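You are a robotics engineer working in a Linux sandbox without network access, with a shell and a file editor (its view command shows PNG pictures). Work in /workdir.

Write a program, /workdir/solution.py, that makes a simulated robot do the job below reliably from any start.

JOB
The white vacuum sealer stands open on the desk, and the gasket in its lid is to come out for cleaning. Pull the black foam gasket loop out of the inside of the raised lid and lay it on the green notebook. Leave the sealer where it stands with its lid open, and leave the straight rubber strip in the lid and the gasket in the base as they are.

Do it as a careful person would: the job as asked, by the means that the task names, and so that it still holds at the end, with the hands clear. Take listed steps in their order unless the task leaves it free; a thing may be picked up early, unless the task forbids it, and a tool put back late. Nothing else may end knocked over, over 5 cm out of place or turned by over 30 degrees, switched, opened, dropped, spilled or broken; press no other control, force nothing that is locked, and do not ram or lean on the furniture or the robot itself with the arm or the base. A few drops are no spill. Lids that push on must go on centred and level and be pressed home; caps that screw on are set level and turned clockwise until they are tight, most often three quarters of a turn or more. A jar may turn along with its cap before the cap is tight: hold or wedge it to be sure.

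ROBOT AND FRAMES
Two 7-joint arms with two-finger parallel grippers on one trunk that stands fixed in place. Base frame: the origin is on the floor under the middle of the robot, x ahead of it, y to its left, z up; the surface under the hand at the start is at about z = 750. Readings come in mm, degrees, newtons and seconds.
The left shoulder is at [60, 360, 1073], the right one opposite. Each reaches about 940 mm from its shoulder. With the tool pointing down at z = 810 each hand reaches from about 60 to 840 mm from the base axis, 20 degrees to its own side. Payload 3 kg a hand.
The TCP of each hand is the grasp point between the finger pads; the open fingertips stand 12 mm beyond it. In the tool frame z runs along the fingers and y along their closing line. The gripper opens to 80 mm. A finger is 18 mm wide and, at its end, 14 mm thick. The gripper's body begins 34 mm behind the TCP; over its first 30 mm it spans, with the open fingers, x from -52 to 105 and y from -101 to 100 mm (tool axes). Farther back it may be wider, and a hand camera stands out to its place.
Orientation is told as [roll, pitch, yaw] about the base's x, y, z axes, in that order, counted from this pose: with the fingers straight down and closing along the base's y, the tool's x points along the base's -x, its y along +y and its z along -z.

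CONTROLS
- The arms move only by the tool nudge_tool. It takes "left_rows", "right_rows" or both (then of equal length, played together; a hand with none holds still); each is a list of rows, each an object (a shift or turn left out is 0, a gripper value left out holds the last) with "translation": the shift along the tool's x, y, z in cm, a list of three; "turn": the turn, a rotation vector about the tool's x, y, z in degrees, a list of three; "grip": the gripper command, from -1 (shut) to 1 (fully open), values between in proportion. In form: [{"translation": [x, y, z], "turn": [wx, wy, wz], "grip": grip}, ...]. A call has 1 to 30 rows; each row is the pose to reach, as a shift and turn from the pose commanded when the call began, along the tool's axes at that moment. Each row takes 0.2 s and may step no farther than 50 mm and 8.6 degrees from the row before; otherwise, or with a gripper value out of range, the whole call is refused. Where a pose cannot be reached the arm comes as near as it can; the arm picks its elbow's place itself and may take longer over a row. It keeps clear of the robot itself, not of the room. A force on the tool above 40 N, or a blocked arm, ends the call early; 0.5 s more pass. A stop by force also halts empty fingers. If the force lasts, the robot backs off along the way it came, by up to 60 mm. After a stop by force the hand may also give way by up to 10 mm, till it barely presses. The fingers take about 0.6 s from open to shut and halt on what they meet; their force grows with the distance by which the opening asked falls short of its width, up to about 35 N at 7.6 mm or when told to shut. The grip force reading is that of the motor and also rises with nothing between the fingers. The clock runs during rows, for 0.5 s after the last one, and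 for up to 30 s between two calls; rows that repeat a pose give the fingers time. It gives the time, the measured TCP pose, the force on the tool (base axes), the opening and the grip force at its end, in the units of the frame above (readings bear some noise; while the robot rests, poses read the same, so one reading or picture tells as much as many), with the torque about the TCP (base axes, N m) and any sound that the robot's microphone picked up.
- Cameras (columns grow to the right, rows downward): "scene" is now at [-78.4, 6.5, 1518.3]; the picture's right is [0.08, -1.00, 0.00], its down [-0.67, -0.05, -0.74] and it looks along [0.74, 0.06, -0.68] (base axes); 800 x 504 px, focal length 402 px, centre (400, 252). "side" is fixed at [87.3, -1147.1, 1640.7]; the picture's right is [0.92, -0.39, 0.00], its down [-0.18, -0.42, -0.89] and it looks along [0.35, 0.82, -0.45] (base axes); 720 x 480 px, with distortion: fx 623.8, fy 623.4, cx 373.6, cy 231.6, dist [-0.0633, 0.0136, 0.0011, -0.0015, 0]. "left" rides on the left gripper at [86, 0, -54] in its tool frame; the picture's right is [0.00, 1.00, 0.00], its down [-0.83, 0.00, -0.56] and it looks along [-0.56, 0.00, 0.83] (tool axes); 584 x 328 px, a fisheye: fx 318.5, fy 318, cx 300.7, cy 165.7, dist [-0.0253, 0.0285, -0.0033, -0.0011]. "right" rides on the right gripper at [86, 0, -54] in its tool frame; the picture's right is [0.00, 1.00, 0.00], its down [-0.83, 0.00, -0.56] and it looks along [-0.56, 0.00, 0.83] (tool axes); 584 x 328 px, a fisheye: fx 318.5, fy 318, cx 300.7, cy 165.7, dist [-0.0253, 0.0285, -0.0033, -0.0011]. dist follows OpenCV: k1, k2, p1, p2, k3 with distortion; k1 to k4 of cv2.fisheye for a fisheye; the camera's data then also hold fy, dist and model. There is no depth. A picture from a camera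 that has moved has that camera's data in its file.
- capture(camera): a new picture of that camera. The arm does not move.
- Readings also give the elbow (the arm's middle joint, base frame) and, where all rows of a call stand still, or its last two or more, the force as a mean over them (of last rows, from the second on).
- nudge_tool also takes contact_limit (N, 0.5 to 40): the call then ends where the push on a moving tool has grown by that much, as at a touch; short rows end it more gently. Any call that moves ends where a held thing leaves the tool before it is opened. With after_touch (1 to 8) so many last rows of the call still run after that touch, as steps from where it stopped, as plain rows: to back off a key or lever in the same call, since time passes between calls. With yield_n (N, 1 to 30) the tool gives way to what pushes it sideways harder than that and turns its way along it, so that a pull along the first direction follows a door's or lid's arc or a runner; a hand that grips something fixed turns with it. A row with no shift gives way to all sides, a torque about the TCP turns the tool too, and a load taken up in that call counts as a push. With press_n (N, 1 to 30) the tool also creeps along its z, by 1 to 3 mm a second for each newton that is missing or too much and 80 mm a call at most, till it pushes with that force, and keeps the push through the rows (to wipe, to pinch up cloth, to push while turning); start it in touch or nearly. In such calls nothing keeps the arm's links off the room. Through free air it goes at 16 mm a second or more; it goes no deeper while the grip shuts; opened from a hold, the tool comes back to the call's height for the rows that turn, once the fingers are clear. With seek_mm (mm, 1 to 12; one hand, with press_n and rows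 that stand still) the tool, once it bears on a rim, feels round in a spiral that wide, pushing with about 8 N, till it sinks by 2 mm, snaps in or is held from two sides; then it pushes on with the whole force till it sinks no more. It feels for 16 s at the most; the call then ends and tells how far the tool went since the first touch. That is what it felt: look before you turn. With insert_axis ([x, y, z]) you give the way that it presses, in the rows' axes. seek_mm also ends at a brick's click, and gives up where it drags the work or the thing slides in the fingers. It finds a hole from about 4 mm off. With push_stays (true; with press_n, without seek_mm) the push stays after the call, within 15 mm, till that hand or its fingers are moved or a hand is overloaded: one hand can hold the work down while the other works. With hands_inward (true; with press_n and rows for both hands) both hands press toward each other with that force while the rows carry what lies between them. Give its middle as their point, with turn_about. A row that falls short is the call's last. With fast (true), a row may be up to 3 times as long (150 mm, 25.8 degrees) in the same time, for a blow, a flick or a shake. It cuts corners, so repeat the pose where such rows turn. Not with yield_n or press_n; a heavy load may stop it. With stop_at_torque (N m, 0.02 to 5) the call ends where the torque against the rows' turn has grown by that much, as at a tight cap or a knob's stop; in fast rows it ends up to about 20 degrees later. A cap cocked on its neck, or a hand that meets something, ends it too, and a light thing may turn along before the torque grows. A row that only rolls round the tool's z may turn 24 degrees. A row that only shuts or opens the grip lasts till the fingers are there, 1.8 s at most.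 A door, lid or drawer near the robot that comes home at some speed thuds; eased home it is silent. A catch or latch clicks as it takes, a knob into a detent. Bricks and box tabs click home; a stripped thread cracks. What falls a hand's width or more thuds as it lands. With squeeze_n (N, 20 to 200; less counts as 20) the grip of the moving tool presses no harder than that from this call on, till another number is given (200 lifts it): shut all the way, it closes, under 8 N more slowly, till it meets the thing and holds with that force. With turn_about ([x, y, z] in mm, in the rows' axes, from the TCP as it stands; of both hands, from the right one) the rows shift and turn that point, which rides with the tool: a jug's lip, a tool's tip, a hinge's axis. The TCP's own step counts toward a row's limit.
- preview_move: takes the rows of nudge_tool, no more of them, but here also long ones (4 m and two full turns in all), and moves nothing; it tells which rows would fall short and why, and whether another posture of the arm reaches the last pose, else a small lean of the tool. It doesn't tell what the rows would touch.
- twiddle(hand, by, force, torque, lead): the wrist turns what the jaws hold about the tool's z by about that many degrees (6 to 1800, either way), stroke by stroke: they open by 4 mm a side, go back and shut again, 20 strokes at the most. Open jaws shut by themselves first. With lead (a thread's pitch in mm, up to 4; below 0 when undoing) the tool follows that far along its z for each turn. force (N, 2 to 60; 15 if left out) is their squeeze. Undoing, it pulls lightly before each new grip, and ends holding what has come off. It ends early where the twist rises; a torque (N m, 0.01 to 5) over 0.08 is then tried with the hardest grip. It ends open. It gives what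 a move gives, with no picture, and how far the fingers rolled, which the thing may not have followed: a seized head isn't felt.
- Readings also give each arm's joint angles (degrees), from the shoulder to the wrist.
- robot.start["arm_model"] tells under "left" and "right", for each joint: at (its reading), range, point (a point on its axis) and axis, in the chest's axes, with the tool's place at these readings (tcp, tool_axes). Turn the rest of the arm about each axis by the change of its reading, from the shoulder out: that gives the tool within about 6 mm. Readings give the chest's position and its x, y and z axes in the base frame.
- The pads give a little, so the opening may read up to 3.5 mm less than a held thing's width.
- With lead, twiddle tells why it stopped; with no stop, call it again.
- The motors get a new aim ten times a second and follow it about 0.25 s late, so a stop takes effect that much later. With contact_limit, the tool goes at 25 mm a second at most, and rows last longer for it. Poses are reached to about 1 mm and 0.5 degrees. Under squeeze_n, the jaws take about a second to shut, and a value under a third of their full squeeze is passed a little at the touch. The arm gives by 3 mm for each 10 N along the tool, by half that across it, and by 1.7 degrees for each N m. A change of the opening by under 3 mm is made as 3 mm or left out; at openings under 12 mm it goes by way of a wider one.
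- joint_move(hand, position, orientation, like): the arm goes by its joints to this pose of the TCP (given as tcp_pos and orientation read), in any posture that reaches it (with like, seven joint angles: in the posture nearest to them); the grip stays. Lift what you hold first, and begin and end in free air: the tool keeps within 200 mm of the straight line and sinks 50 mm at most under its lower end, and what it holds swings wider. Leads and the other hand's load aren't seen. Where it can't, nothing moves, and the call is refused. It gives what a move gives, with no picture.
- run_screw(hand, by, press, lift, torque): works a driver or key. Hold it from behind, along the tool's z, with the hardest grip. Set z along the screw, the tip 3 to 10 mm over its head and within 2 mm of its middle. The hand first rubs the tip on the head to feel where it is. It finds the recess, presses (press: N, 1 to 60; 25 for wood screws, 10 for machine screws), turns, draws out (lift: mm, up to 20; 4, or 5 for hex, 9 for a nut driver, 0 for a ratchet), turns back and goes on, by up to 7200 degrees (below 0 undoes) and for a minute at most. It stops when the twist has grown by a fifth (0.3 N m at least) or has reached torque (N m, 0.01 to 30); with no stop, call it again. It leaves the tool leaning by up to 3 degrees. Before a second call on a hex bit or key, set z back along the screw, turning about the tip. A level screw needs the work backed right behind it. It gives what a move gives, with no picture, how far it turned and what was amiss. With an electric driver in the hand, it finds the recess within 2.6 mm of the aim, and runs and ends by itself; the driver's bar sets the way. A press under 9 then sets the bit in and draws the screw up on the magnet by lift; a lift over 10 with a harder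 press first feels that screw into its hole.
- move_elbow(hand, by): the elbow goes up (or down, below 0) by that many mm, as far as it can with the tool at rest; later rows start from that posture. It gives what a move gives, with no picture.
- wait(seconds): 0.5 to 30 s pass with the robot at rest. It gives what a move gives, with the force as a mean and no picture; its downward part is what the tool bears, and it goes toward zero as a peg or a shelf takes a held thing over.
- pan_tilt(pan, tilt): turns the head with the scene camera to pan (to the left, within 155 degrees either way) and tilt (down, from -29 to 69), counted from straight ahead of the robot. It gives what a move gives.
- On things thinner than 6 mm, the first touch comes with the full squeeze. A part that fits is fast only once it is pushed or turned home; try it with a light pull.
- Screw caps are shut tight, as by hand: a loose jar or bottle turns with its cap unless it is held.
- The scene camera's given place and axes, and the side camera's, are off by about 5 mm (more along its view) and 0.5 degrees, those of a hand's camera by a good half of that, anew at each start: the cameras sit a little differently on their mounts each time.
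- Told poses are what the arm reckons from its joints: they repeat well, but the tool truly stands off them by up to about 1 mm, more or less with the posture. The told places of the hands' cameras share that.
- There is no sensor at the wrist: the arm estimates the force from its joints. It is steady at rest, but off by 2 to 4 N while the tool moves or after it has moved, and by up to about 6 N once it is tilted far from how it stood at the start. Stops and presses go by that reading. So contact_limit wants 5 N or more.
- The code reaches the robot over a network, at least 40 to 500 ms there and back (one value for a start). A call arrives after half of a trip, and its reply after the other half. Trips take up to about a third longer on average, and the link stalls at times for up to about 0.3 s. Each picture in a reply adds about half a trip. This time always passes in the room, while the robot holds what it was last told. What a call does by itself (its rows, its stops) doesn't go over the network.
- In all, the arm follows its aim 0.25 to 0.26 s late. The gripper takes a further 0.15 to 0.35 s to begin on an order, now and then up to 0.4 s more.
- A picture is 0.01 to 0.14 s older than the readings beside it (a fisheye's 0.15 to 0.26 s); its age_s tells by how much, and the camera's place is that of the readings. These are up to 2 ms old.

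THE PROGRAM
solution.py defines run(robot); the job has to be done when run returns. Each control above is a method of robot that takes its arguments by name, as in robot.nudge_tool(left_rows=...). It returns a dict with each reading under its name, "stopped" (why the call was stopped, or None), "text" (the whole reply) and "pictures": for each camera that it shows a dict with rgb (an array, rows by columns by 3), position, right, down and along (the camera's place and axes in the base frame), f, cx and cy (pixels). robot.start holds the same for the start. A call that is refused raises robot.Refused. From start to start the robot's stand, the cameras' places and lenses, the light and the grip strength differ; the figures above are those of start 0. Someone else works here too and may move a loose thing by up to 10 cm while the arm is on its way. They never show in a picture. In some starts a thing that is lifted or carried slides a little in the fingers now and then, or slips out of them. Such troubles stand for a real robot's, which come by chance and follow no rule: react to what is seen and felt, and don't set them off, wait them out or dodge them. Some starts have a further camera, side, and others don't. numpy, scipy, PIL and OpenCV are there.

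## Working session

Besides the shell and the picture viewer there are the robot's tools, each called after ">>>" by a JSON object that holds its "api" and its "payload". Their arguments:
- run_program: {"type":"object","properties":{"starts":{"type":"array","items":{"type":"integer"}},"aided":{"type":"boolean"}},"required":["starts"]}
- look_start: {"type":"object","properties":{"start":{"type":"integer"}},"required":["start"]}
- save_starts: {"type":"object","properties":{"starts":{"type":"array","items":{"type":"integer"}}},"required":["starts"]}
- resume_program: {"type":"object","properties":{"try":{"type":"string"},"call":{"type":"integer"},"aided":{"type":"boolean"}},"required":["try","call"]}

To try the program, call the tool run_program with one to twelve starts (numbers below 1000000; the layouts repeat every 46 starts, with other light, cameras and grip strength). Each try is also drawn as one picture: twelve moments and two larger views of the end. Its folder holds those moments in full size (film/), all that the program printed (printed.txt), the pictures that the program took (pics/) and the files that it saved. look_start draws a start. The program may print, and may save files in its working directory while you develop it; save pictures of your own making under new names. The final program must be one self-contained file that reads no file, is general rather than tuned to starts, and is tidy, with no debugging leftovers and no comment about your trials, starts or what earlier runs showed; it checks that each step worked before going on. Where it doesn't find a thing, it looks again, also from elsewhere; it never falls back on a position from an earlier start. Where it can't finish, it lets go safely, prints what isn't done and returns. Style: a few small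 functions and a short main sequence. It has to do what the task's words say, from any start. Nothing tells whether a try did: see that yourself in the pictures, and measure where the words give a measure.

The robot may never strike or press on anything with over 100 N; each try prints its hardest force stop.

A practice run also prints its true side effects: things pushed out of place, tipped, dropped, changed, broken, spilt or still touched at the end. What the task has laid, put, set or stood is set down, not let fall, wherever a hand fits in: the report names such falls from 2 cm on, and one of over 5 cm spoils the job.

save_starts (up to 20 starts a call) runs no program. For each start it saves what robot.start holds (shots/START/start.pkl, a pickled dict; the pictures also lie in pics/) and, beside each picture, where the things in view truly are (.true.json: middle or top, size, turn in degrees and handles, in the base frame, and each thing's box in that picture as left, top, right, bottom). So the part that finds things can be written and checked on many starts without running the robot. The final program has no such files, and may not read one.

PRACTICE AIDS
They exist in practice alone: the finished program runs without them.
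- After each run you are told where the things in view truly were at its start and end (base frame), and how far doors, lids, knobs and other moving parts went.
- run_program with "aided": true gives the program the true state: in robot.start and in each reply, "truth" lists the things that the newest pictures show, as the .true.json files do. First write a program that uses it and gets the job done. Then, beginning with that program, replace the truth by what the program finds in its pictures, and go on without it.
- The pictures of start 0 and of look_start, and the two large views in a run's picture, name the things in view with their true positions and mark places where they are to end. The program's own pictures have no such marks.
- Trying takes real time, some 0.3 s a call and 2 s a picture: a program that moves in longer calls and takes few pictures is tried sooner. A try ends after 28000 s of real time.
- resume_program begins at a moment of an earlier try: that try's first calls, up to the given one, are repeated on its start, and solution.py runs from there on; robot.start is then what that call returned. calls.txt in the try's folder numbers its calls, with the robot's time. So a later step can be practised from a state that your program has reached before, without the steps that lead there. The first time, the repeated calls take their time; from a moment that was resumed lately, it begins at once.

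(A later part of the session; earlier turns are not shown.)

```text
truly, at the start (base frame, mm): sealer lid middle [863.0, 18.0, 815.0], turned to 93.0 degrees (shut 0.0, open 93.0); notebook middle [590.0, -120.0, 756.0], turned -90.0 degrees; round mouse mat middle [668.0, 317.0, 751.0], turned -90.0 degrees; pink mouse middle [679.0, 355.0, 769.0], turned -8.0 degrees; pink mouse left button middle [670.0, 389.0, 774.0], slid to -0.0 (shut 0.0, open 1.0); scrap of tape middle [687.0, 68.0, 751.0], turned -70.0 degrees; escape key middle [762.0, 387.0, 861.0], slid to -0.0 (shut 0.0, open 3.0); function one key middle [783.0, 355.0, 861.0], slid to -0.0 (shut 0.0, open 3.0); function two key middle [793.0, 339.0, 861.0], slid to -0.0 (shut 0.0, open 3.0); pink mouse right button middle [698.0, 385.0, 774.0], slid to -0.0 (shut 0.0, open 1.0); one key middle [768.0, 368.0, 840.0], slid to -0.0 (shut 0.0, open 3.0); function three key middle [803.0, 323.0, 861.0], slid to -0.0 (shut 0.0, open 3.0); grave key middle [758.0, 384.0, 840.0], slid to -0.0 (shut 0.0, open 3.0); two key middle [778.0, 352.0, 840.0], slid to -0.0 (shut 0.0, open 3.0); three key middle [788.0, 336.0, 840.0], slid to -0.0 (shut 0.0, open 3.0); function four key middle [813.0, 307.0, 861.0], slid to -0.0 (shut 0.0, open 3.0)
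truly, at the end (base frame, mm): sealer lid middle [867.0, 18.0, 813.0], turned to 100.0 degrees (shut 0.0, open 93.0); new sealing strip length middle [600.0, -474.0, 753.0], turned to -0.0 degrees (shut 0.0, open 50.0); new sealing strip length middle [600.0, -516.0, 753.0], turned to -0.0 degrees (shut 0.0, open 50.0); pink mouse left button middle [670.0, 389.0, 774.0], slid to -0.0 (shut 0.0, open 1.0); escape key middle [762.0, 387.0, 861.0], slid to -0.0 (shut 0.0, open 3.0); pink mouse middle [679.0, 355.0, 769.0], turned -8.0 degrees; new sealing strip length middle [600.0, -558.0, 753.0], turned to 0.0 degrees (shut 0.0, open 50.0); pink mouse right button middle [698.0, 385.0, 774.0], slid to -0.0 (shut 0.0, open 1.0); grave key middle [758.0, 384.0, 840.0], slid to -0.0 (shut 0.0, open 3.0); round mouse mat middle [668.0, 317.0, 751.0], turned -90.0 degrees; steel screw dish middle [662.0, -515.0, 760.0], turned -90.0 degrees; one key middle [768.0, 368.0, 840.0], slid to -0.0 (shut 0.0, open 3.0); tab key middle [757.0, 378.0, 822.0], slid to -0.0 (shut 0.0, open 3.0); function one key middle [783.0, 355.0, 861.0], slid to -0.0 (shut 0.0, open 3.0); new sealing strip middle [600.0, -600.0, 754.0], turned -90.0 degrees; two key middle [778.0, 352.0, 840.0], slid to -0.0 (shut 0.0, open 3.0)
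truly, parts that move: sealer lid turns from 0 (shut) to 93 (open) degrees: 93 at the start, 93 to 100 on the way, 100 at the end; pink mouse left button slides from 0 (shut) to 1 (open) mm: -0 at the start, -0 to -0 on the way, -0 at the end; escape key slides from 0 (shut) to 3 (open) mm: -0 at the start, -0 to -0 on the way, -0 at the end; function one key slides from 0 (shut) to 3 (open) mm: -0 at the start, -0 to -0 on the way, -0 at the end; function two key slides from 0 (shut) to 3 (open) mm: -0 at the start, -0 to -0 on the way, -0 at the end; pink mouse right button slides from 0 (shut) to 1 (open) mm: -0 at the start, -0 to -0 on the way, -0 at the end; one key slides from 0 (shut) to 3 (open) mm: -0 at the start, -0 to -0 on the way, -0 at the end; function three key slides from 0 (shut) to 3 (open) mm: -0 at the start, -0 to -0 on the way, -0 at the end
Done: the gasket lies on the notebook and the sealer stands open.

start 111: the program ran to its end; ended at 84 s after 46 calls; force stops 0; side effects: none; picture: runs/030_start111/film.png
truly, at the start (base frame, mm): sealer lid middle [813.0, 18.0, 815.0], turned to 93.0 degrees (shut 0.0, open 93.0); function one key middle [733.0, 355.0, 861.0], slid to -0.0 (shut 0.0, open 3.0); function two key middle [743.0, 339.0, 861.0], slid to -0.0 (shut 0.0, open 3.0); escape key middle [712.0, 387.0, 861.0], slid to -0.0 (shut 0.0, open 3.0); function three key middle [753.0, 323.0, 861.0], slid to -0.0 (shut 0.0, open 3.0); function four key middle [763.0, 307.0, 861.0], slid to -0.0 (shut 0.0, open 3.0); two key middle [728.0, 352.0, 840.0], slid to -0.0 (shut 0.0, open 3.0); one key middle [718.0, 368.0, 840.0], slid to -0.0 (shut 0.0, open 3.0); three key middle [738.0, 336.0, 840.0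], slid to -0.0 (shut 0.0, open 3.0); grave key middle [708.0, 384.0, 840.0], slid to -0.0 (shut 0.0, open 3.0); four key middle [749.0, 320.0, 840.0], slid to -0.0 (shut 0.0, open 3.0); function five key middle [778.0, 283.0, 861.0], slid to -0.0 (shut 0.0, open 3.0); five key middle [759.0, 304.0, 840.0], slid to -0.0 (shut 0.0, open 3.0); function six key middle [788.0, 267.0, 861.0], slid to -0.0 (shut 0.0, open 3.0); notebook middle [540.0, -120.0, 756.0], turned -90.0 degrees; q key middle [719.0, 358.0, 822.0], slid to -0.0 (shut 0.0, open 3.0)
truly, at the end (base frame, mm): sealer lid middle [817.0, 18.0, 813.0], turned to 100.0 degrees (shut 0.0, open 93.0); new sealing strip length middle [550.0, -474.0, 753.0], turned to -0.0 degrees (shut 0.0, open 50.0); escape key middle [712.0, 387.0, 861.0], slid to -0.0 (shut 0.0, open 3.0); pink mouse left button middle [620.0, 389.0, 774.0], slid to -0.0 (shut 0.0, open 1.0); grave key middle [708.0, 384.0, 840.0], slid to -0.0 (shut 0.0, open 3.0); new sealing strip length middle [550.0, -516.0, 753.0], turned to -0.0 degrees (shut 0.0, open 50.0); pink mouse middle [629.0, 355.0, 769.0], turned -8.0 degrees; pink mouse right button middle [648.0, 385.0, 774.0], slid to -0.0 (shut 0.0, open 1.0); one key middle [718.0, 368.0, 840.0], slid to -0.0 (shut 0.0, open 3.0); function one key middle [733.0, 355.0, 861.0], slid to -0.0 (shut 0.0, open 3.0); tab key middle [707.0, 378.0, 822.0], slid to -0.0 (shut 0.0, open 3.0); new sealing strip length middle [550.0, -558.0, 753.0], turned to 0.0 degrees (shut 0.0, open 50.0); two key middle [728.0, 352.0, 840.0], slid to -0.0 (shut 0.0, open 3.0); round mouse mat middle [618.0, 317.0, 751.0], turned -90.0 degrees; steel screw dish middle [612.0, -515.0, 760.0], turned -90.0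 degrees; function two key middle [743.0, 339.0, 861.0], slid to -0.0 (shut 0.0, open 3.0)
truly, parts that move: sealer lid turns from 0 (shut) to 93 (open) degrees: 93 at the start, 93 to 100 on the way, 100 at the end; function one key slides from 0 (shut) to 3 (open) mm: -0 at the start, -0 to -0 on the way, -0 at the end; function two key slides from 0 (shut) to 3 (open) mm: -0 at the start, -0 to -0 on the way, -0 at the end; escape key slides from 0 (shut) to 3 (open) mm: -0 at the start, -0 to -0 on the way, -0 at the end; function three key slides from 0 (shut) to 3 (open) mm: -0 at the start, -0 to -0 on the way, -0 at the end; function four key slides from 0 (shut) to 3 (open) mm: -0 at the start, -0 to -0 on the way, -0 at the end; two key slides from 0 (shut) to 3 (open) mm: -0 at the start, -0 to -0 on the way, -0 at the end; one key slides from 0 (shut) to 3 (open) mm: -0 at the start, -0 to -0 on the way, -0 at the end
Done: the gasket lies on the notebook and the sealer stands open.

start 112: the program ran to its end; ended at 89 s after 46 calls; force stops 0; side effects: none; picture: runs/030_start112/film.png
truly, at the start (base frame, mm): sealer lid middle [763.0, 18.0, 815.0], turned to 93.0 degrees (shut 0.0, open 93.0); function two key middle [693.0, 339.0, 861.0], slid to -0.0 (shut 0.0, open 3.0); function one key middle [683.0, 355.0, 861.0], slid to -0.0 (shut 0.0, open 3.0); function three key middle [703.0, 323.0, 861.0], slid to -0.0 (shut 0.0, open 3.0); function four key middle [713.0, 307.0, 861.0], slid to -0.0 (shut 0.0, open 3.0); escape key middle [662.0, 387.0, 861.0], slid to -0.0 (shut 0.0, open 3.0); function five key middle [728.0, 283.0, 861.0], slid to -0.0 (shut 0.0, open 3.0); three key middle [688.0, 336.0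, 840.0], slid to -0.0 (shut 0.0, open 3.0); two key middle [678.0, 352.0, 840.0], slid to -0.0 (shut 0.0, open 3.0); four key middle [699.0, 320.0, 840.0], slid to -0.0 (shut 0.0, open 3.0); one key middle [668.0, 368.0, 840.0], slid to -0.0 (shut 0.0, open 3.0); function six key middle [738.0, 267.0, 861.0], slid to -0.0 (shut 0.0, open 3.0); five key middle [709.0, 304.0, 840.0], slid to -0.0 (shut 0.0, open 3.0); grave key middle [658.0, 384.0, 840.0], slid to -0.0 (shut 0.0, open 3.0); notebook middle [490.0, -120.0, 756.0], turned -90.0 degrees; six key middle [719.0, 288.0, 840.0], slid to -0.0 (shut 0.0, open 3.0)
truly, at the end (base frame, mm): sealer lid middle [767.0, 18.0, 813.0], turned to 100.0 degrees (shut 0.0, open 93.0); escape key middle [662.0, 387.0, 861.0], slid to -0.0 (shut 0.0, open 3.0); grave key middle [658.0, 384.0, 840.0], slid to -0.0 (shut 0.0, open 3.0); pink mouse left button middle [570.0, 389.0, 774.0], slid to -0.0 (shut 0.0, open 1.0); function one key middle [683.0, 355.0, 861.0], slid to -0.0 (shut 0.0, open 3.0); one key middle [668.0, 368.0, 840.0], slid to -0.0 (shut 0.0, open 3.0); tab key middle [657.0, 378.0, 822.0], slid to -0.0 (shut 0.0, open 3.0); new sealing strip length middle [500.0, -474.0, 753.0], turned to -0.0 degrees (shut 0.0, open 50.0); pink mouse right button middle [598.0, 385.0, 774.0], slid to -0.0 (shut 0.0, open 1.0); two key middle [678.0, 352.0, 840.0], slid to -0.0 (shut 0.0, open 3.0); function two key middle [693.0, 339.0, 861.0], slid to -0.0 (shut 0.0, open 3.0); pink mouse middle [579.0, 355.0, 769.0], turned -8.0 degrees; q key middle [669.0, 358.0, 822.0], slid to -0.0 (shut 0.0, open 3.0); caps lock key middle [654.0, 374.0, 803.0], slid to -0.0 (shut 0.0, open 3.0); new sealing strip length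 middle [500.0, -516.0, 753.0], turned to -0.0 degrees (shut 0.0, open 50.0); three key middle [688.0, 336.0, 840.0], slid to -0.0 (shut 0.0, open 3.0)
truly, parts that move: sealer lid turns from 0 (shut) to 93 (open) degrees: 93 at the start, 93 to 100 on the way, 100 at the end; function two key slides from 0 (shut) to 3 (open) mm: -0 at the start, -0 to -0 on the way, -0 at the end; function one key slides from 0 (shut) to 3 (open) mm: -0 at the start, -0 to -0 on the way, -0 at the end; function three key slides from 0 (shut) to 3 (open) mm: -0 at the start, -0 to -0 on the way, -0 at the end; function four key slides from 0 (shut) to 3 (open) mm: -0 at the start, -0 to -0 on the way, -0 at the end; escape key slides from 0 (shut) to 3 (open) mm: -0 at the start, -0 to -0 on the way, -0 at the end; function five key slides from 0 (shut) to 3 (open) mm: -0 at the start, -0 to -0 on the way, -0 at the end; three key slides from 0 (shut) to 3 (open) mm: -0 at the start, -0 to -0 on the way, -0 at the end
Done: the gasket lies on the notebook and the sealer stands open.
```

```bash
cd /workdir && ls runs/030_start101 runs/030_start101/pics runs/030_start101/film; cat dev/mont.py
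```

```text
runs/030_start101:
calls.txt
film
film.png
pics
printed.txt
solution.py

runs/030_start101/film:
00_0s.png
01_5s.png
02_15s.png
03_21s.png
04_32s.png
05_38s.png
06_52s.png
07_57s.png
08_69s.png
09_74s.png
10_81s.png
11_81s.png

runs/030_start101/pics:
000_left.json
000_left.png
000_right.json
000_right.png
000_scene.json
000_scene.png
000_side.json
000_side.png
008_scene.json
008_scene.png
012_left.json
012_left.png
016_left.json
016_left.png
025_right.json
025_right.png
029_right.json
029_right.png
045_right.json
045_right.png
059_scene.json
059_scene.png
import sys,cv2,numpy as np
# mont.py out scale cols rot files...
out,scale,cols,rot=sys.argv[1],float(sys.argv[2]),int(sys.argv[3]),int(sys.argv[4])
ims=[]
for f in sys.argv[5:]:
    i=cv2.imread(f)
    if rot: i=np.ascontiguousarray(np.rot90(i,rot))
    i=cv2.resize(i,None,fx=scale,fy=scale,interpolation=cv2.INTER_CUBIC if scale>1 else cv2.INTER_AREA)
    cv2.putText(i,'/'.join(f.split('/')[-3::2]),(5,15),0,0.5,(0,255,255),1)
    ims.append(i)
H=max(i.shape[0] for i in ims);W=max(i.shape[1] for i in ims)
ims=[cv2.copyMakeBorder(i,0,H-i.shape[0],0,W-i.shape[1],0) for i in ims]
while len(ims)%cols: ims.append(np.zeros_like(ims[0]))
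cv2.imwrite(out,np.vstack([np.hstack(ims[r:r+cols]) for r in range(0,len(ims),cols)]))
```

```bash
cd /workdir && cat > dev/ends.py <<'P'
import sys,glob,cv2,numpy as np
ims=[]
for d in sorted(glob.glob(f'runs/{sys.argv[1]}_start*')):
    f=sorted(glob.glob(d+'/film/*.png'))[-1]
    i=cv2.imread(f); h,w=i.shape[:2]
    i=i[int(.36*h):int(.82*h), int(.36*w):int(.69*w)]
    i=cv2.resize(i,(400,350),interpolation=cv2.INTER_CUBIC)
    i=(255*(i/255.)**0.7).astype(np.uint8)
    cv2.putText(i,d.split('start')[1],(5,18),0,0.6,(0,255,255),2)
    ims.append(i)
while len(ims)%4: ims.append(np.zeros_like(ims[0]))
cv2.imwrite('/tmp/v/ends.png',np.vstack([np.hstack(ims[r:r+4]) for r in range(0,len(ims),4)]))
P
mkdir -p /tmp/v; python dev/ends.py 030
```

```text
(no output)
```

View /tmp/v/ends.png

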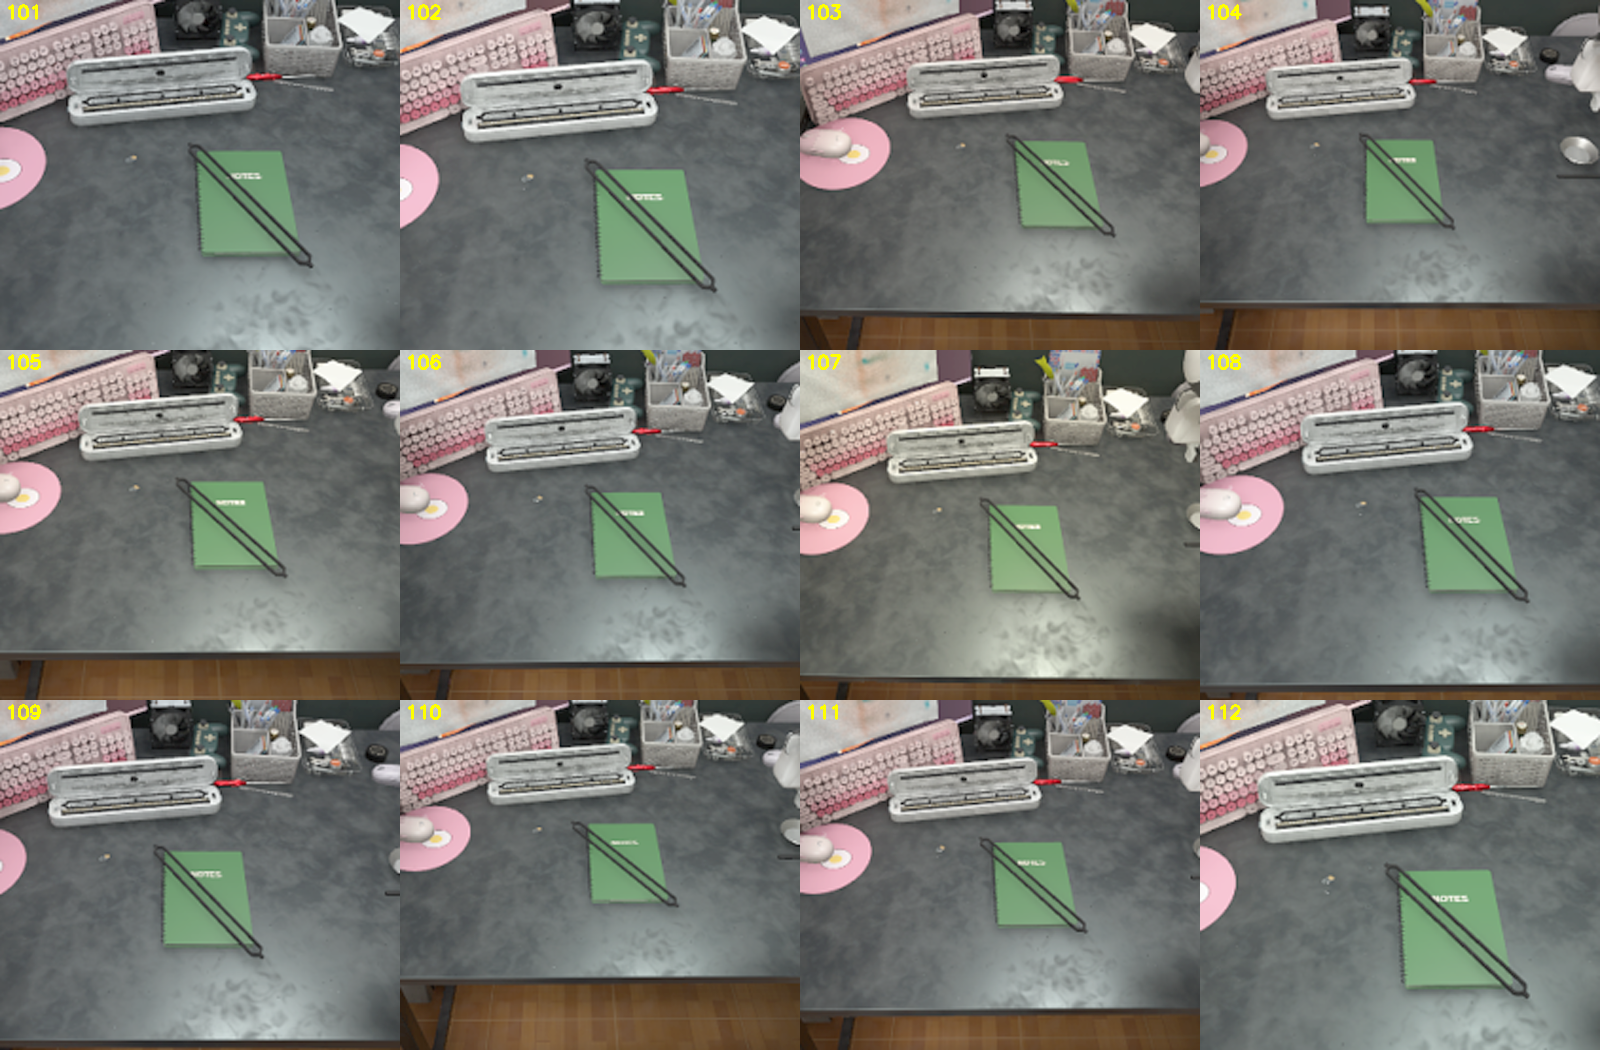

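>>> {"api": "run_program", "payload": {"starts": [2013,3127,4561,5872,6239,7405,8798,9316,10444,23057,45683,77120]}}

```text
start 2013: the program ran to its end; ended at 88 s after 46 calls; force stops 0; side effects: none; picture: runs/031_start2013/film.png
truly, at the start (base frame, mm): sealer lid middle [813.0, -32.0, 815.0], turned to 93.0 degrees (shut 0.0, open 93.0); function four key middle [763.0, 257.0, 861.0], slid to -0.0 (shut 0.0, open 3.0); function three key middle [753.0, 273.0, 861.0], slid to -0.0 (shut 0.0, open 3.0); function two key middle [743.0, 289.0, 861.0], slid to -0.0 (shut 0.0, open 3.0); function five key middle [778.0, 233.0, 861.0], slid to -0.0 (shut 0.0, open 3.0); function one key middle [732.0, 305.0, 861.0], slid to -0.0 (shut 0.0, open 3.0); stained hand towel middle [870.0, 197.0, 1013.0], its own corners [[749.0, 337.0, 898.0], [942.0, 30.0, 894.0], [973.0, 50.0, 846.0], [786.0, 354.0, 842.0]], 10% lying open; function six key middle [788.0, 217.0, 861.0], slid to -0.0 (shut 0.0, open 3.0); function seven key middle [799.0, 200.0, 861.0], slid to -0.0 (shut 0.0, open 3.0); five key middle [759.0, 254.0, 840.0], slid to -0.0 (shut 0.0, open 3.0); four key middle [749.0, 270.0, 840.0], slid to -0.0 (shut 0.0, open 3.0); six key middle [769.0, 238.0, 840.0], slid to -0.0 (shut 0.0, open 3.0); three key middle [738.0, 286.0, 840.0], slid to -0.0 (shut 0.0, open 3.0); escape key middle [712.0, 337.0, 861.0], slid to -0.0 (shut 0.0, open 3.0); seven key middle [779.0, 222.0, 840.0], slid to -0.0 (shut 0.0, open 3.0); two key middle [728.0, 302.0, 840.0], slid to -0.0 (shut 0.0, open 3.0)
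truly, at the end (base frame, mm): sealer lid middle [817.0, -32.0, 813.0], turned to 100.0 degrees (shut 0.0, open 93.0); escape key middle [712.0, 337.0, 861.0], slid to -0.0 (shut 0.0, open 3.0); pink mouse left button middle [620.0, 339.0, 774.0], slid to -0.0 (shut 0.0, open 1.0); new sealing strip length middle [550.0, -524.0, 753.0], turned to -0.0 degrees (shut 0.0, open 50.0); grave key middle [708.0, 334.0, 840.0], slid to -0.0 (shut 0.0, open 3.0); pink mouse right button middle [648.0, 335.0, 774.0], slid to -0.0 (shut 0.0, open 1.0); one key middle [718.0, 318.0, 840.0], slid to -0.0 (shut 0.0, open 3.0); pink mouse middle [629.0, 305.0, 769.0], turned -8.0 degrees; tab key middle [707.0, 328.0, 822.0], slid to -0.0 (shut 0.0, open 3.0); function one key middle [732.0, 305.0, 861.0], slid to -0.0 (shut 0.0, open 3.0); new sealing strip length middle [550.0, -566.0, 753.0], turned to -0.0 degrees (shut 0.0, open 50.0); two key middle [728.0, 302.0, 840.0], slid to -0.0 (shut 0.0, open 3.0); caps lock key middle [704.0, 324.0, 803.0], slid to -0.0 (shut 0.0, open 3.0); q key middle [719.0, 308.0, 822.0], slid to -0.0 (shut 0.0, open 3.0); function two key middle [743.0, 289.0, 861.0], slid to -0.0 (shut 0.0, open 3.0); round mouse mat middle [618.0, 267.0, 751.0], turned -90.0 degrees
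truly, parts that move: sealer lid turns from 0 (shut) to 93 (open) degrees: 93 at the start, 93 to 100 on the way, 100 at the end; function four key slides from 0 (shut) to 3 (open) mm: -0 at the start, -0 to -0 on the way, -0 at the end; function three key slides from 0 (shut) to 3 (open) mm: -0 at the start, -0 to -0 on the way, -0 at the end; function two key slides from 0 (shut) to 3 (open) mm: -0 at the start, -0 to -0 on the way, -0 at the end; function five key slides from 0 (shut) to 3 (open) mm: -0 at the start, -0 to -0 on the way, -0 at the end; function one key slides from 0 (shut) to 3 (open) mm: -0 at the start, -0 to -0 on the way, -0 at the end; function six key slides from 0 (shut) to 3 (open) mm: -0 at the start, -0 to -0 on the way, -0 at the end; function seven key slides from 0 (shut) to 3 (open) mm: -0 at the start, -0 to -0 on the way, -0 at the end
Done: the gasket lies on the notebook and the sealer stands open.

start 3127: the program ran to its end; ended at 82 s after 46 calls; force stops 0; side effects: none; picture: runs/031_start3127/film.png
truly, at the start (base frame, mm): sealer lid middle [813.0, 18.0, 815.0], turned to 93.0 degrees (shut 0.0, open 93.0); escape key middle [712.0, 387.0, 861.0], slid to -0.0 (shut 0.0, open 3.0); function one key middle [733.0, 355.0, 861.0], slid to -0.0 (shut 0.0, open 3.0); function two key middle [743.0, 339.0, 861.0], slid to -0.0 (shut 0.0, open 3.0); grave key middle [708.0, 384.0, 840.0], slid to -0.0 (shut 0.0, open 3.0); one key middle [718.0, 368.0, 840.0], slid to -0.0 (shut 0.0, open 3.0); function three key middle [753.0, 323.0, 861.0], slid to -0.0 (shut 0.0, open 3.0); two key middle [728.0, 352.0, 840.0], slid to -0.0 (shut 0.0, open 3.0); notebook middle [540.0, -120.0, 756.0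], turned -90.0 degrees; function four key middle [763.0, 307.0, 861.0], slid to -0.0 (shut 0.0, open 3.0); three key middle [738.0, 336.0, 840.0], slid to -0.0 (shut 0.0, open 3.0); tab key middle [707.0, 378.0, 822.0], slid to -0.0 (shut 0.0, open 3.0); four key middle [749.0, 320.0, 840.0], slid to -0.0 (shut 0.0, open 3.0); q key middle [719.0, 358.0, 822.0], slid to -0.0 (shut 0.0, open 3.0); w key middle [730.0, 342.0, 822.0], slid to -0.0 (shut 0.0, open 3.0); five key middle [759.0, 304.0, 840.0], slid to -0.0 (shut 0.0, open 3.0)
truly, at the end (base frame, mm): sealer lid middle [817.0, 18.0, 813.0], turned to 100.0 degrees (shut 0.0, open 93.0); new sealing strip length middle [550.0, -474.0, 753.0], turned to -0.0 degrees (shut 0.0, open 50.0); escape key middle [712.0, 387.0, 861.0], slid to -0.0 (shut 0.0, open 3.0); pink mouse left button middle [620.0, 389.0, 774.0], slid to -0.0 (shut 0.0, open 1.0); grave key middle [708.0, 384.0, 840.0], slid to -0.0 (shut 0.0, open 3.0); new sealing strip length middle [550.0, -516.0, 753.0], turned to -0.0 degrees (shut 0.0, open 50.0); pink mouse middle [629.0, 355.0, 769.0], turned -8.0 degrees; pink mouse right button middle [648.0, 385.0, 774.0], slid to -0.0 (shut 0.0, open 1.0); one key middle [718.0, 368.0, 840.0], slid to -0.0 (shut 0.0, open 3.0); function one key middle [733.0, 355.0, 861.0], slid to -0.0 (shut 0.0, open 3.0); tab key middle [707.0, 378.0, 822.0], slid to -0.0 (shut 0.0, open 3.0); new sealing strip length middle [550.0, -558.0, 753.0], turned to 0.0 degrees (shut 0.0, open 50.0); two key middle [728.0, 352.0, 840.0], slid to -0.0 (shut 0.0, open 3.0); round mouse mat middle [618.0, 317.0, 751.0], turned -90.0 degrees; steel screw dish middle [612.0, -515.0, 760.0], turned -90.0 degrees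; function two key middle [743.0, 339.0, 861.0], slid to -0.0 (shut 0.0, open 3.0)
truly, parts that move: sealer lid turns from 0 (shut) to 93 (open) degrees: 93 at the start, 93 to 100 on the way, 100 at the end; escape key slides from 0 (shut) to 3 (open) mm: -0 at the start, -0 to -0 on the way, -0 at the end; function one key slides from 0 (shut) to 3 (open) mm: -0 at the start, -0 to -0 on the way, -0 at the end; function two key slides from 0 (shut) to 3 (open) mm: -0 at the start, -0 to -0 on the way, -0 at the end; grave key slides from 0 (shut) to 3 (open) mm: -0 at the start, -0 to -0 on the way, -0 at the end; one key slides from 0 (shut) to 3 (open) mm: -0 at the start, -0 to -0 on the way, -0 at the end; function three key slides from 0 (shut) to 3 (open) mm: -0 at the start, -0 to -0 on the way, -0 at the end; two key slides from 0 (shut) to 3 (open) mm: -0 at the start, -0 to -0 on the way, -0 at the end
Done: the gasket lies on the notebook and the sealer stands open.

start 4561: the program ran to its end; ended at 79 s after 46 calls; force stops 0; side effects: none; picture: runs/031_start4561/film.png
truly, at the start (base frame, mm): sealer lid middle [813.0, 68.0, 815.0], turned to 93.0 degrees (shut 0.0, open 93.0); round mouse mat middle [618.0, 367.0, 751.0], turned -90.0 degrees; pink mouse top button middle [631.0, 417.0, 783.0], slid to -0.0 (shut 0.0, open 1.0); pink mouse middle [629.0, 405.0, 769.0], turned -8.0 degrees; scrap of tape middle [637.0, 118.0, 751.0], turned -70.0 degrees; notebook middle [540.0, -70.0, 756.0], turned -90.0 degrees; rubber sealing strip length middle [821.0, -58.0, 829.0], turned to -0.0 degrees (shut 0.0, open 50.0); pink mouse left button middle [620.0, 439.0, 774.0], slid to -0.0 (shut 0.0, open 1.0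); function one key middle [733.0, 405.0, 861.0], slid to -0.0 (shut 0.0, open 3.0); function two key middle [743.0, 389.0, 861.0], slid to -0.0 (shut 0.0, open 3.0); function three key middle [753.0, 373.0, 861.0], slid to -0.0 (shut 0.0, open 3.0); escape key middle [712.0, 437.0, 861.0], slid to -0.0 (shut 0.0, open 3.0); pink mouse wheel middle [634.0, 441.0, 772.0], turned to 0.0 degrees (shut 0.0, open 360.0); two key middle [728.0, 402.0, 840.0], slid to -0.0 (shut 0.0, open 3.0); three key middle [738.0, 386.0, 840.0], slid to -0.0 (shut 0.0, open 3.0); one key middle [718.0, 418.0, 840.0], slid to -0.0 (shut 0.0, open 3.0)
truly, at the end (base frame, mm): sealer lid middle [817.0, 68.0, 813.0], turned to 100.0 degrees (shut 0.0, open 93.0); new sealing strip length middle [550.0, -424.0, 753.0], turned to -0.0 degrees (shut 0.0, open 50.0); new sealing strip length middle [550.0, -466.0, 753.0], turned to -0.0 degrees (shut 0.0, open 50.0); escape key middle [712.0, 437.0, 861.0], slid to -0.0 (shut 0.0, open 3.0); pink mouse left button middle [620.0, 439.0, 774.0], slid to -0.0 (shut 0.0, open 1.0); new sealing strip length middle [550.0, -508.0, 753.0], turned to 0.0 degrees (shut 0.0, open 50.0); grave key middle [708.0, 434.0, 840.0], slid to -0.0 (shut 0.0, open 3.0); pink mouse middle [629.0, 405.0, 769.0], turned -8.0 degrees; function one key middle [733.0, 405.0, 861.0], slid to -0.0 (shut 0.0, open 3.0); one key middle [718.0, 418.0, 840.0], slid to -0.0 (shut 0.0, open 3.0); pink mouse right button middle [648.0, 435.0, 774.0], slid to -0.0 (shut 0.0, open 1.0); steel screw dish middle [612.0, -465.0, 760.0], turned -90.0 degrees; round mouse mat middle [618.0, 367.0, 751.0], turned -90.0 degrees; tab key middle [707.0, 428.0, 822.0], slid to -0.0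 (shut 0.0, open 3.0); new sealing strip middle [550.0, -550.0, 754.0], turned -90.0 degrees; two key middle [728.0, 402.0, 840.0], slid to -0.0 (shut 0.0, open 3.0)
truly, parts that move: sealer lid turns from 0 (shut) to 93 (open) degrees: 93 at the start, 93 to 100 on the way, 100 at the end; pink mouse top button slides from 0 (shut) to 1 (open) mm: -0 at the start, -0 to -0 on the way, -0 at the end; rubber sealing strip length turns from 0 (shut) to 50 (open) degrees: -0 at the start, -0 to -0 on the way, -0 at the end; pink mouse left button slides from 0 (shut) to 1 (open) mm: -0 at the start, -0 to -0 on the way, -0 at the end; function one key slides from 0 (shut) to 3 (open) mm: -0 at the start, -0 to -0 on the way, -0 at the end; function two key slides from 0 (shut) to 3 (open) mm: -0 at the start, -0 to -0 on the way, -0 at the end; function three key slides from 0 (shut) to 3 (open) mm: -0 at the start, -0 to -0 on the way, -0 at the end; escape key slides from 0 (shut) to 3 (open) mm: -0 at the start, -0 to -0 on the way, -0 at the end
Done: the gasket lies on the notebook and the sealer stands open.

start 5872: the program ran to its end; ended at 85 s after 46 calls; force stops 0; side effects: none; picture: runs/031_start5872/film.png
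truly, at the start (base frame, mm): sealer lid middle [763.0, 18.0, 815.0], turned to 93.0 degrees (shut 0.0, open 93.0); function two key middle [693.0, 339.0, 861.0], slid to -0.0 (shut 0.0, open 3.0); function three key middle [703.0, 323.0, 861.0], slid to -0.0 (shut 0.0, open 3.0); function one key middle [683.0, 355.0, 861.0], slid to -0.0 (shut 0.0, open 3.0); function four key middle [713.0, 307.0, 861.0], slid to -0.0 (shut 0.0, open 3.0); function five key middle [728.0, 283.0, 861.0], slid to -0.0 (shut 0.0, open 3.0); escape key middle [662.0, 387.0, 861.0], slid to -0.0 (shut 0.0, open 3.0); three key middle [688.0, 336.0, 840.0], slid to -0.0 (shut 0.0, open 3.0); four key middle [699.0, 320.0, 840.0], slid to -0.0 (shut 0.0, open 3.0); two key middle [678.0, 352.0, 840.0], slid to -0.0 (shut 0.0, open 3.0); function six key middle [738.0, 267.0, 861.0], slid to -0.0 (shut 0.0, open 3.0); five key middle [709.0, 304.0, 840.0], slid to -0.0 (shut 0.0, open 3.0); one key middle [668.0, 368.0, 840.0], slid to -0.0 (shut 0.0, open 3.0); six key middle [719.0, 288.0, 840.0], slid to -0.0 (shut 0.0, open 3.0); grave key middle [658.0, 384.0, 840.0], slid to -0.0 (shut 0.0, open 3.0); function seven key middle [749.0, 250.0, 861.0], slid to -0.0 (shut 0.0, open 3.0)
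truly, at the end (base frame, mm): sealer lid middle [767.0, 18.0, 813.0], turned to 100.0 degrees (shut 0.0, open 93.0); escape key middle [662.0, 387.0, 861.0], slid to -0.0 (shut 0.0, open 3.0); grave key middle [658.0, 384.0, 840.0], slid to -0.0 (shut 0.0, open 3.0); pink mouse left button middle [570.0, 389.0, 774.0], slid to -0.0 (shut 0.0, open 1.0); function one key middle [683.0, 355.0, 861.0], slid to -0.0 (shut 0.0, open 3.0); one key middle [668.0, 368.0, 840.0], slid to -0.0 (shut 0.0, open 3.0); tab key middle [657.0, 378.0, 822.0], slid to -0.0 (shut 0.0, open 3.0); new sealing strip length middle [500.0, -474.0, 753.0], turned to -0.0 degrees (shut 0.0, open 50.0); pink mouse right button middle [598.0, 385.0, 774.0], slid to -0.0 (shut 0.0, open 1.0); function two key middle [693.0, 339.0, 861.0], slid to -0.0 (shut 0.0, open 3.0); two key middle [678.0, 352.0, 840.0], slid to -0.0 (shut 0.0, open 3.0); pink mouse middle [579.0, 355.0, 769.0], turned -8.0 degrees; q key middle [669.0, 358.0, 822.0], slid to -0.0 (shut 0.0, open 3.0); caps lock key middle [654.0, 374.0, 803.0], slid to -0.0 (shut 0.0, open 3.0); new sealing strip length middle [500.0, -516.0, 753.0], turned to -0.0 degrees (shut 0.0, open 50.0); three key middle [688.0, 336.0, 840.0], slid to -0.0 (shut 0.0, open 3.0)
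truly, parts that move: sealer lid turns from 0 (shut) to 93 (open) degrees: 93 at the start, 93 to 100 on the way, 100 at the end; function two key slides from 0 (shut) to 3 (open) mm: -0 at the start, -0 to -0 on the way, -0 at the end; function three key slides from 0 (shut) to 3 (open) mm: -0 at the start, -0 to -0 on the way, -0 at the end; function one key slides from 0 (shut) to 3 (open) mm: -0 at the start, -0 to -0 on the way, -0 at the end; function four key slides from 0 (shut) to 3 (open) mm: -0 at the start, -0 to -0 on the way, -0 at the end; function five key slides from 0 (shut) to 3 (open) mm: -0 at the start, -0 to -0 on the way, -0 at the end; escape key slides from 0 (shut) to 3 (open) mm: -0 at the start, -0 to -0 on the way, -0 at the end; three key slides from 0 (shut) to 3 (open) mm: -0 at the start, -0 to -0 on the way, -0 at the end
Done: the gasket lies on the notebook and the sealer stands open.

start 6239: the program ran to its end; ended at 76 s after 46 calls; force stops 0; side effects: none; picture: runs/031_start6239/film.png
truly, at the start (base frame, mm): sealer lid middle [813.0, 18.0, 815.0], turned to 93.0 degrees (shut 0.0, open 93.0); function three key middle [753.0, 323.0, 861.0], slid to -0.0 (shut 0.0, open 3.0); function two key middle [743.0, 339.0, 861.0], slid to -0.0 (shut 0.0, open 3.0); function four key middle [763.0, 307.0, 861.0], slid to -0.0 (shut 0.0, open 3.0); function one key middle [733.0, 355.0, 861.0], slid to -0.0 (shut 0.0, open 3.0); function five key middle [778.0, 283.0, 861.0], slid to -0.0 (shut 0.0, open 3.0); function six key middle [788.0, 267.0, 861.0], slid to -0.0 (shut 0.0, open 3.0); escape key middle [712.0, 387.0, 861.0], slid to -0.0 (shut 0.0, open 3.0); four key middle [749.0, 320.0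, 840.0], slid to -0.0 (shut 0.0, open 3.0); three key middle [738.0, 336.0, 840.0], slid to -0.0 (shut 0.0, open 3.0); five key middle [759.0, 304.0, 840.0], slid to -0.0 (shut 0.0, open 3.0); two key middle [728.0, 352.0, 840.0], slid to -0.0 (shut 0.0, open 3.0); function seven key middle [799.0, 250.0, 861.0], slid to -0.0 (shut 0.0, open 3.0); stained hand towel middle [870.0, 247.0, 1013.0], its own corners [[749.0, 387.0, 898.0], [942.0, 80.0, 894.0], [973.0, 100.0, 846.0], [786.0, 404.0, 842.0]], 10% lying open; six key middle [769.0, 288.0, 840.0], slid to -0.0 (shut 0.0, open 3.0); one key middle [718.0, 368.0, 840.0], slid to -0.0 (shut 0.0, open 3.0)
truly, at the end (base frame, mm): sealer lid middle [817.0, 18.0, 813.0], turned to 100.0 degrees (shut 0.0, open 93.0); new sealing strip length middle [550.0, -474.0, 753.0], turned to -0.0 degrees (shut 0.0, open 50.0); escape key middle [712.0, 387.0, 861.0], slid to -0.0 (shut 0.0, open 3.0); pink mouse left button middle [620.0, 389.0, 774.0], slid to -0.0 (shut 0.0, open 1.0); grave key middle [708.0, 384.0, 840.0], slid to -0.0 (shut 0.0, open 3.0); new sealing strip length middle [550.0, -516.0, 753.0], turned to -0.0 degrees (shut 0.0, open 50.0); pink mouse middle [629.0, 355.0, 769.0], turned -8.0 degrees; pink mouse right button middle [648.0, 385.0, 774.0], slid to -0.0 (shut 0.0, open 1.0); one key middle [718.0, 368.0, 840.0], slid to -0.0 (shut 0.0, open 3.0); function one key middle [733.0, 355.0, 861.0], slid to -0.0 (shut 0.0, open 3.0); tab key middle [707.0, 378.0, 822.0], slid to -0.0 (shut 0.0, open 3.0); new sealing strip length middle [550.0, -558.0, 753.0], turned to 0.0 degrees (shut 0.0, open 50.0); two key middle [728.0, 352.0, 840.0], slid to -0.0 (shut 0.0, open 3.0); round mouse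 mat middle [618.0, 317.0, 751.0], turned -90.0 degrees; function two key middle [743.0, 339.0, 861.0], slid to -0.0 (shut 0.0, open 3.0); steel screw dish middle [612.0, -515.0, 760.0], turned -90.0 degrees
truly, parts that move: sealer lid turns from 0 (shut) to 93 (open) degrees: 93 at the start, 93 to 100 on the way, 100 at the end; function three key slides from 0 (shut) to 3 (open) mm: -0 at the start, -0 to -0 on the way, -0 at the end; function two key slides from 0 (shut) to 3 (open) mm: -0 at the start, -0 to -0 on the way, -0 at the end; function four key slides from 0 (shut) to 3 (open) mm: -0 at the start, -0 to -0 on the way, -0 at the end; function one key slides from 0 (shut) to 3 (open) mm: -0 at the start, -0 to -0 on the way, -0 at the end; function five key slides from 0 (shut) to 3 (open) mm: -0 at the start, -0 to -0 on the way, -0 at the end; function six key slides from 0 (shut) to 3 (open) mm: -0 at the start, -0 to -0 on the way, -0 at the end; escape key slides from 0 (shut) to 3 (open) mm: -0 at the start, -0 to -0 on the way, -0 at the end
Done: the gasket lies on the notebook and the sealer stands open.

start 7405: the program ran to its end; ended at 80 s after 46 calls; force stops 0; side effects: none; picture: runs/031_start7405/film.png
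truly, at the start (base frame, mm): sealer lid middle [813.0, 18.0, 815.0], turned to 93.0 degrees (shut 0.0, open 93.0); stained hand towel middle [870.0, 247.0, 1013.0], its own corners [[749.0, 387.0, 898.0], [942.0, 80.0, 894.0], [973.0, 100.0, 846.0], [786.0, 404.0, 842.0]], 10% lying open; function four key middle [763.0, 307.0, 861.0], slid to -0.0 (shut 0.0, open 3.0); function three key middle [753.0, 323.0, 861.0], slid to -0.0 (shut 0.0, open 3.0); function five key middle [778.0, 283.0, 861.0], slid to -0.0 (shut 0.0, open 3.0); function two key middle [743.0, 339.0, 861.0], slid to -0.0 (shut 0.0, open 3.0); function six key middle [788.0, 267.0, 861.0], slid to -0.0 (shut 0.0, open 3.0); function one key middle [733.0, 355.0, 861.0], slid to -0.0 (shut 0.0, open 3.0); function seven key middle [799.0, 250.0, 861.0], slid to -0.0 (shut 0.0, open 3.0); five key middle [759.0, 304.0, 840.0], slid to -0.0 (shut 0.0, open 3.0); four key middle [749.0, 320.0, 840.0], slid to -0.0 (shut 0.0, open 3.0); six key middle [769.0, 288.0, 840.0], slid to -0.0 (shut 0.0, open 3.0); function eight key middle [809.0, 234.0, 861.0], slid to -0.0 (shut 0.0, open 3.0); three key middle [738.0, 336.0, 840.0], slid to -0.0 (shut 0.0, open 3.0); seven key middle [779.0, 272.0, 840.0], slid to -0.0 (shut 0.0, open 3.0); escape key middle [712.0, 387.0, 861.0], slid to -0.0 (shut 0.0, open 3.0)
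truly, at the end (base frame, mm): sealer lid middle [817.0, 18.0, 813.0], turned to 100.0 degrees (shut 0.0, open 93.0); new sealing strip length middle [550.0, -474.0, 753.0], turned to -0.0 degrees (shut 0.0, open 50.0); escape key middle [712.0, 387.0, 861.0], slid to -0.0 (shut 0.0, open 3.0); pink mouse left button middle [620.0, 389.0, 774.0], slid to -0.0 (shut 0.0, open 1.0); grave key middle [708.0, 384.0, 840.0], slid to -0.0 (shut 0.0, open 3.0); new sealing strip length middle [550.0, -516.0, 753.0], turned to -0.0 degrees (shut 0.0, open 50.0); pink mouse middle [629.0, 355.0, 769.0], turned -8.0 degrees; pink mouse right button middle [648.0, 385.0, 774.0], slid to -0.0 (shut 0.0, open 1.0); one key middle [718.0, 368.0, 840.0], slid to -0.0 (shut 0.0, open 3.0); function one key middle [733.0, 355.0, 861.0], slid to -0.0 (shut 0.0, open 3.0); tab key middle [707.0, 378.0, 822.0], slid to -0.0 (shut 0.0, open 3.0); new sealing strip length middle [550.0, -558.0, 753.0], turned to 0.0 degrees (shut 0.0, open 50.0); two key middle [728.0, 352.0, 840.0], slid to -0.0 (shut 0.0, open 3.0); round mouse mat middle [618.0, 317.0, 751.0], turned -90.0 degrees; steel screw dish middle [612.0, -515.0, 760.0], turned -90.0 degrees; function two key middle [743.0, 339.0, 861.0], slid to -0.0 (shut 0.0, open 3.0)
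truly, parts that move: sealer lid turns from 0 (shut) to 93 (open) degrees: 93 at the start, 93 to 100 on the way, 100 at the end; function four key slides from 0 (shut) to 3 (open) mm: -0 at the start, -0 to -0 on the way, -0 at the end; function three key slides from 0 (shut) to 3 (open) mm: -0 at the start, -0 to -0 on the way, -0 at the end; function five key slides from 0 (shut) to 3 (open) mm: -0 at the start, -0 to -0 on the way, -0 at the end; function two key slides from 0 (shut) to 3 (open) mm: -0 at the start, -0 to -0 on the way, -0 at the end; function six key slides from 0 (shut) to 3 (open) mm: -0 at the start, -0 to -0 on the way, -0 at the end; function one key slides from 0 (shut) to 3 (open) mm: -0 at the start, -0 to -0 on the way, -0 at the end; function seven key slides from 0 (shut) to 3 (open) mm: -0 at the start, -0 to -0 on the way, -0 at the end
Done: the gasket lies on the notebook and the sealer stands open.

start 8798: the program ran to its end; ended at 81 s after 46 calls; force stops 0; side effects: none; picture: runs/031_start8798/film.png
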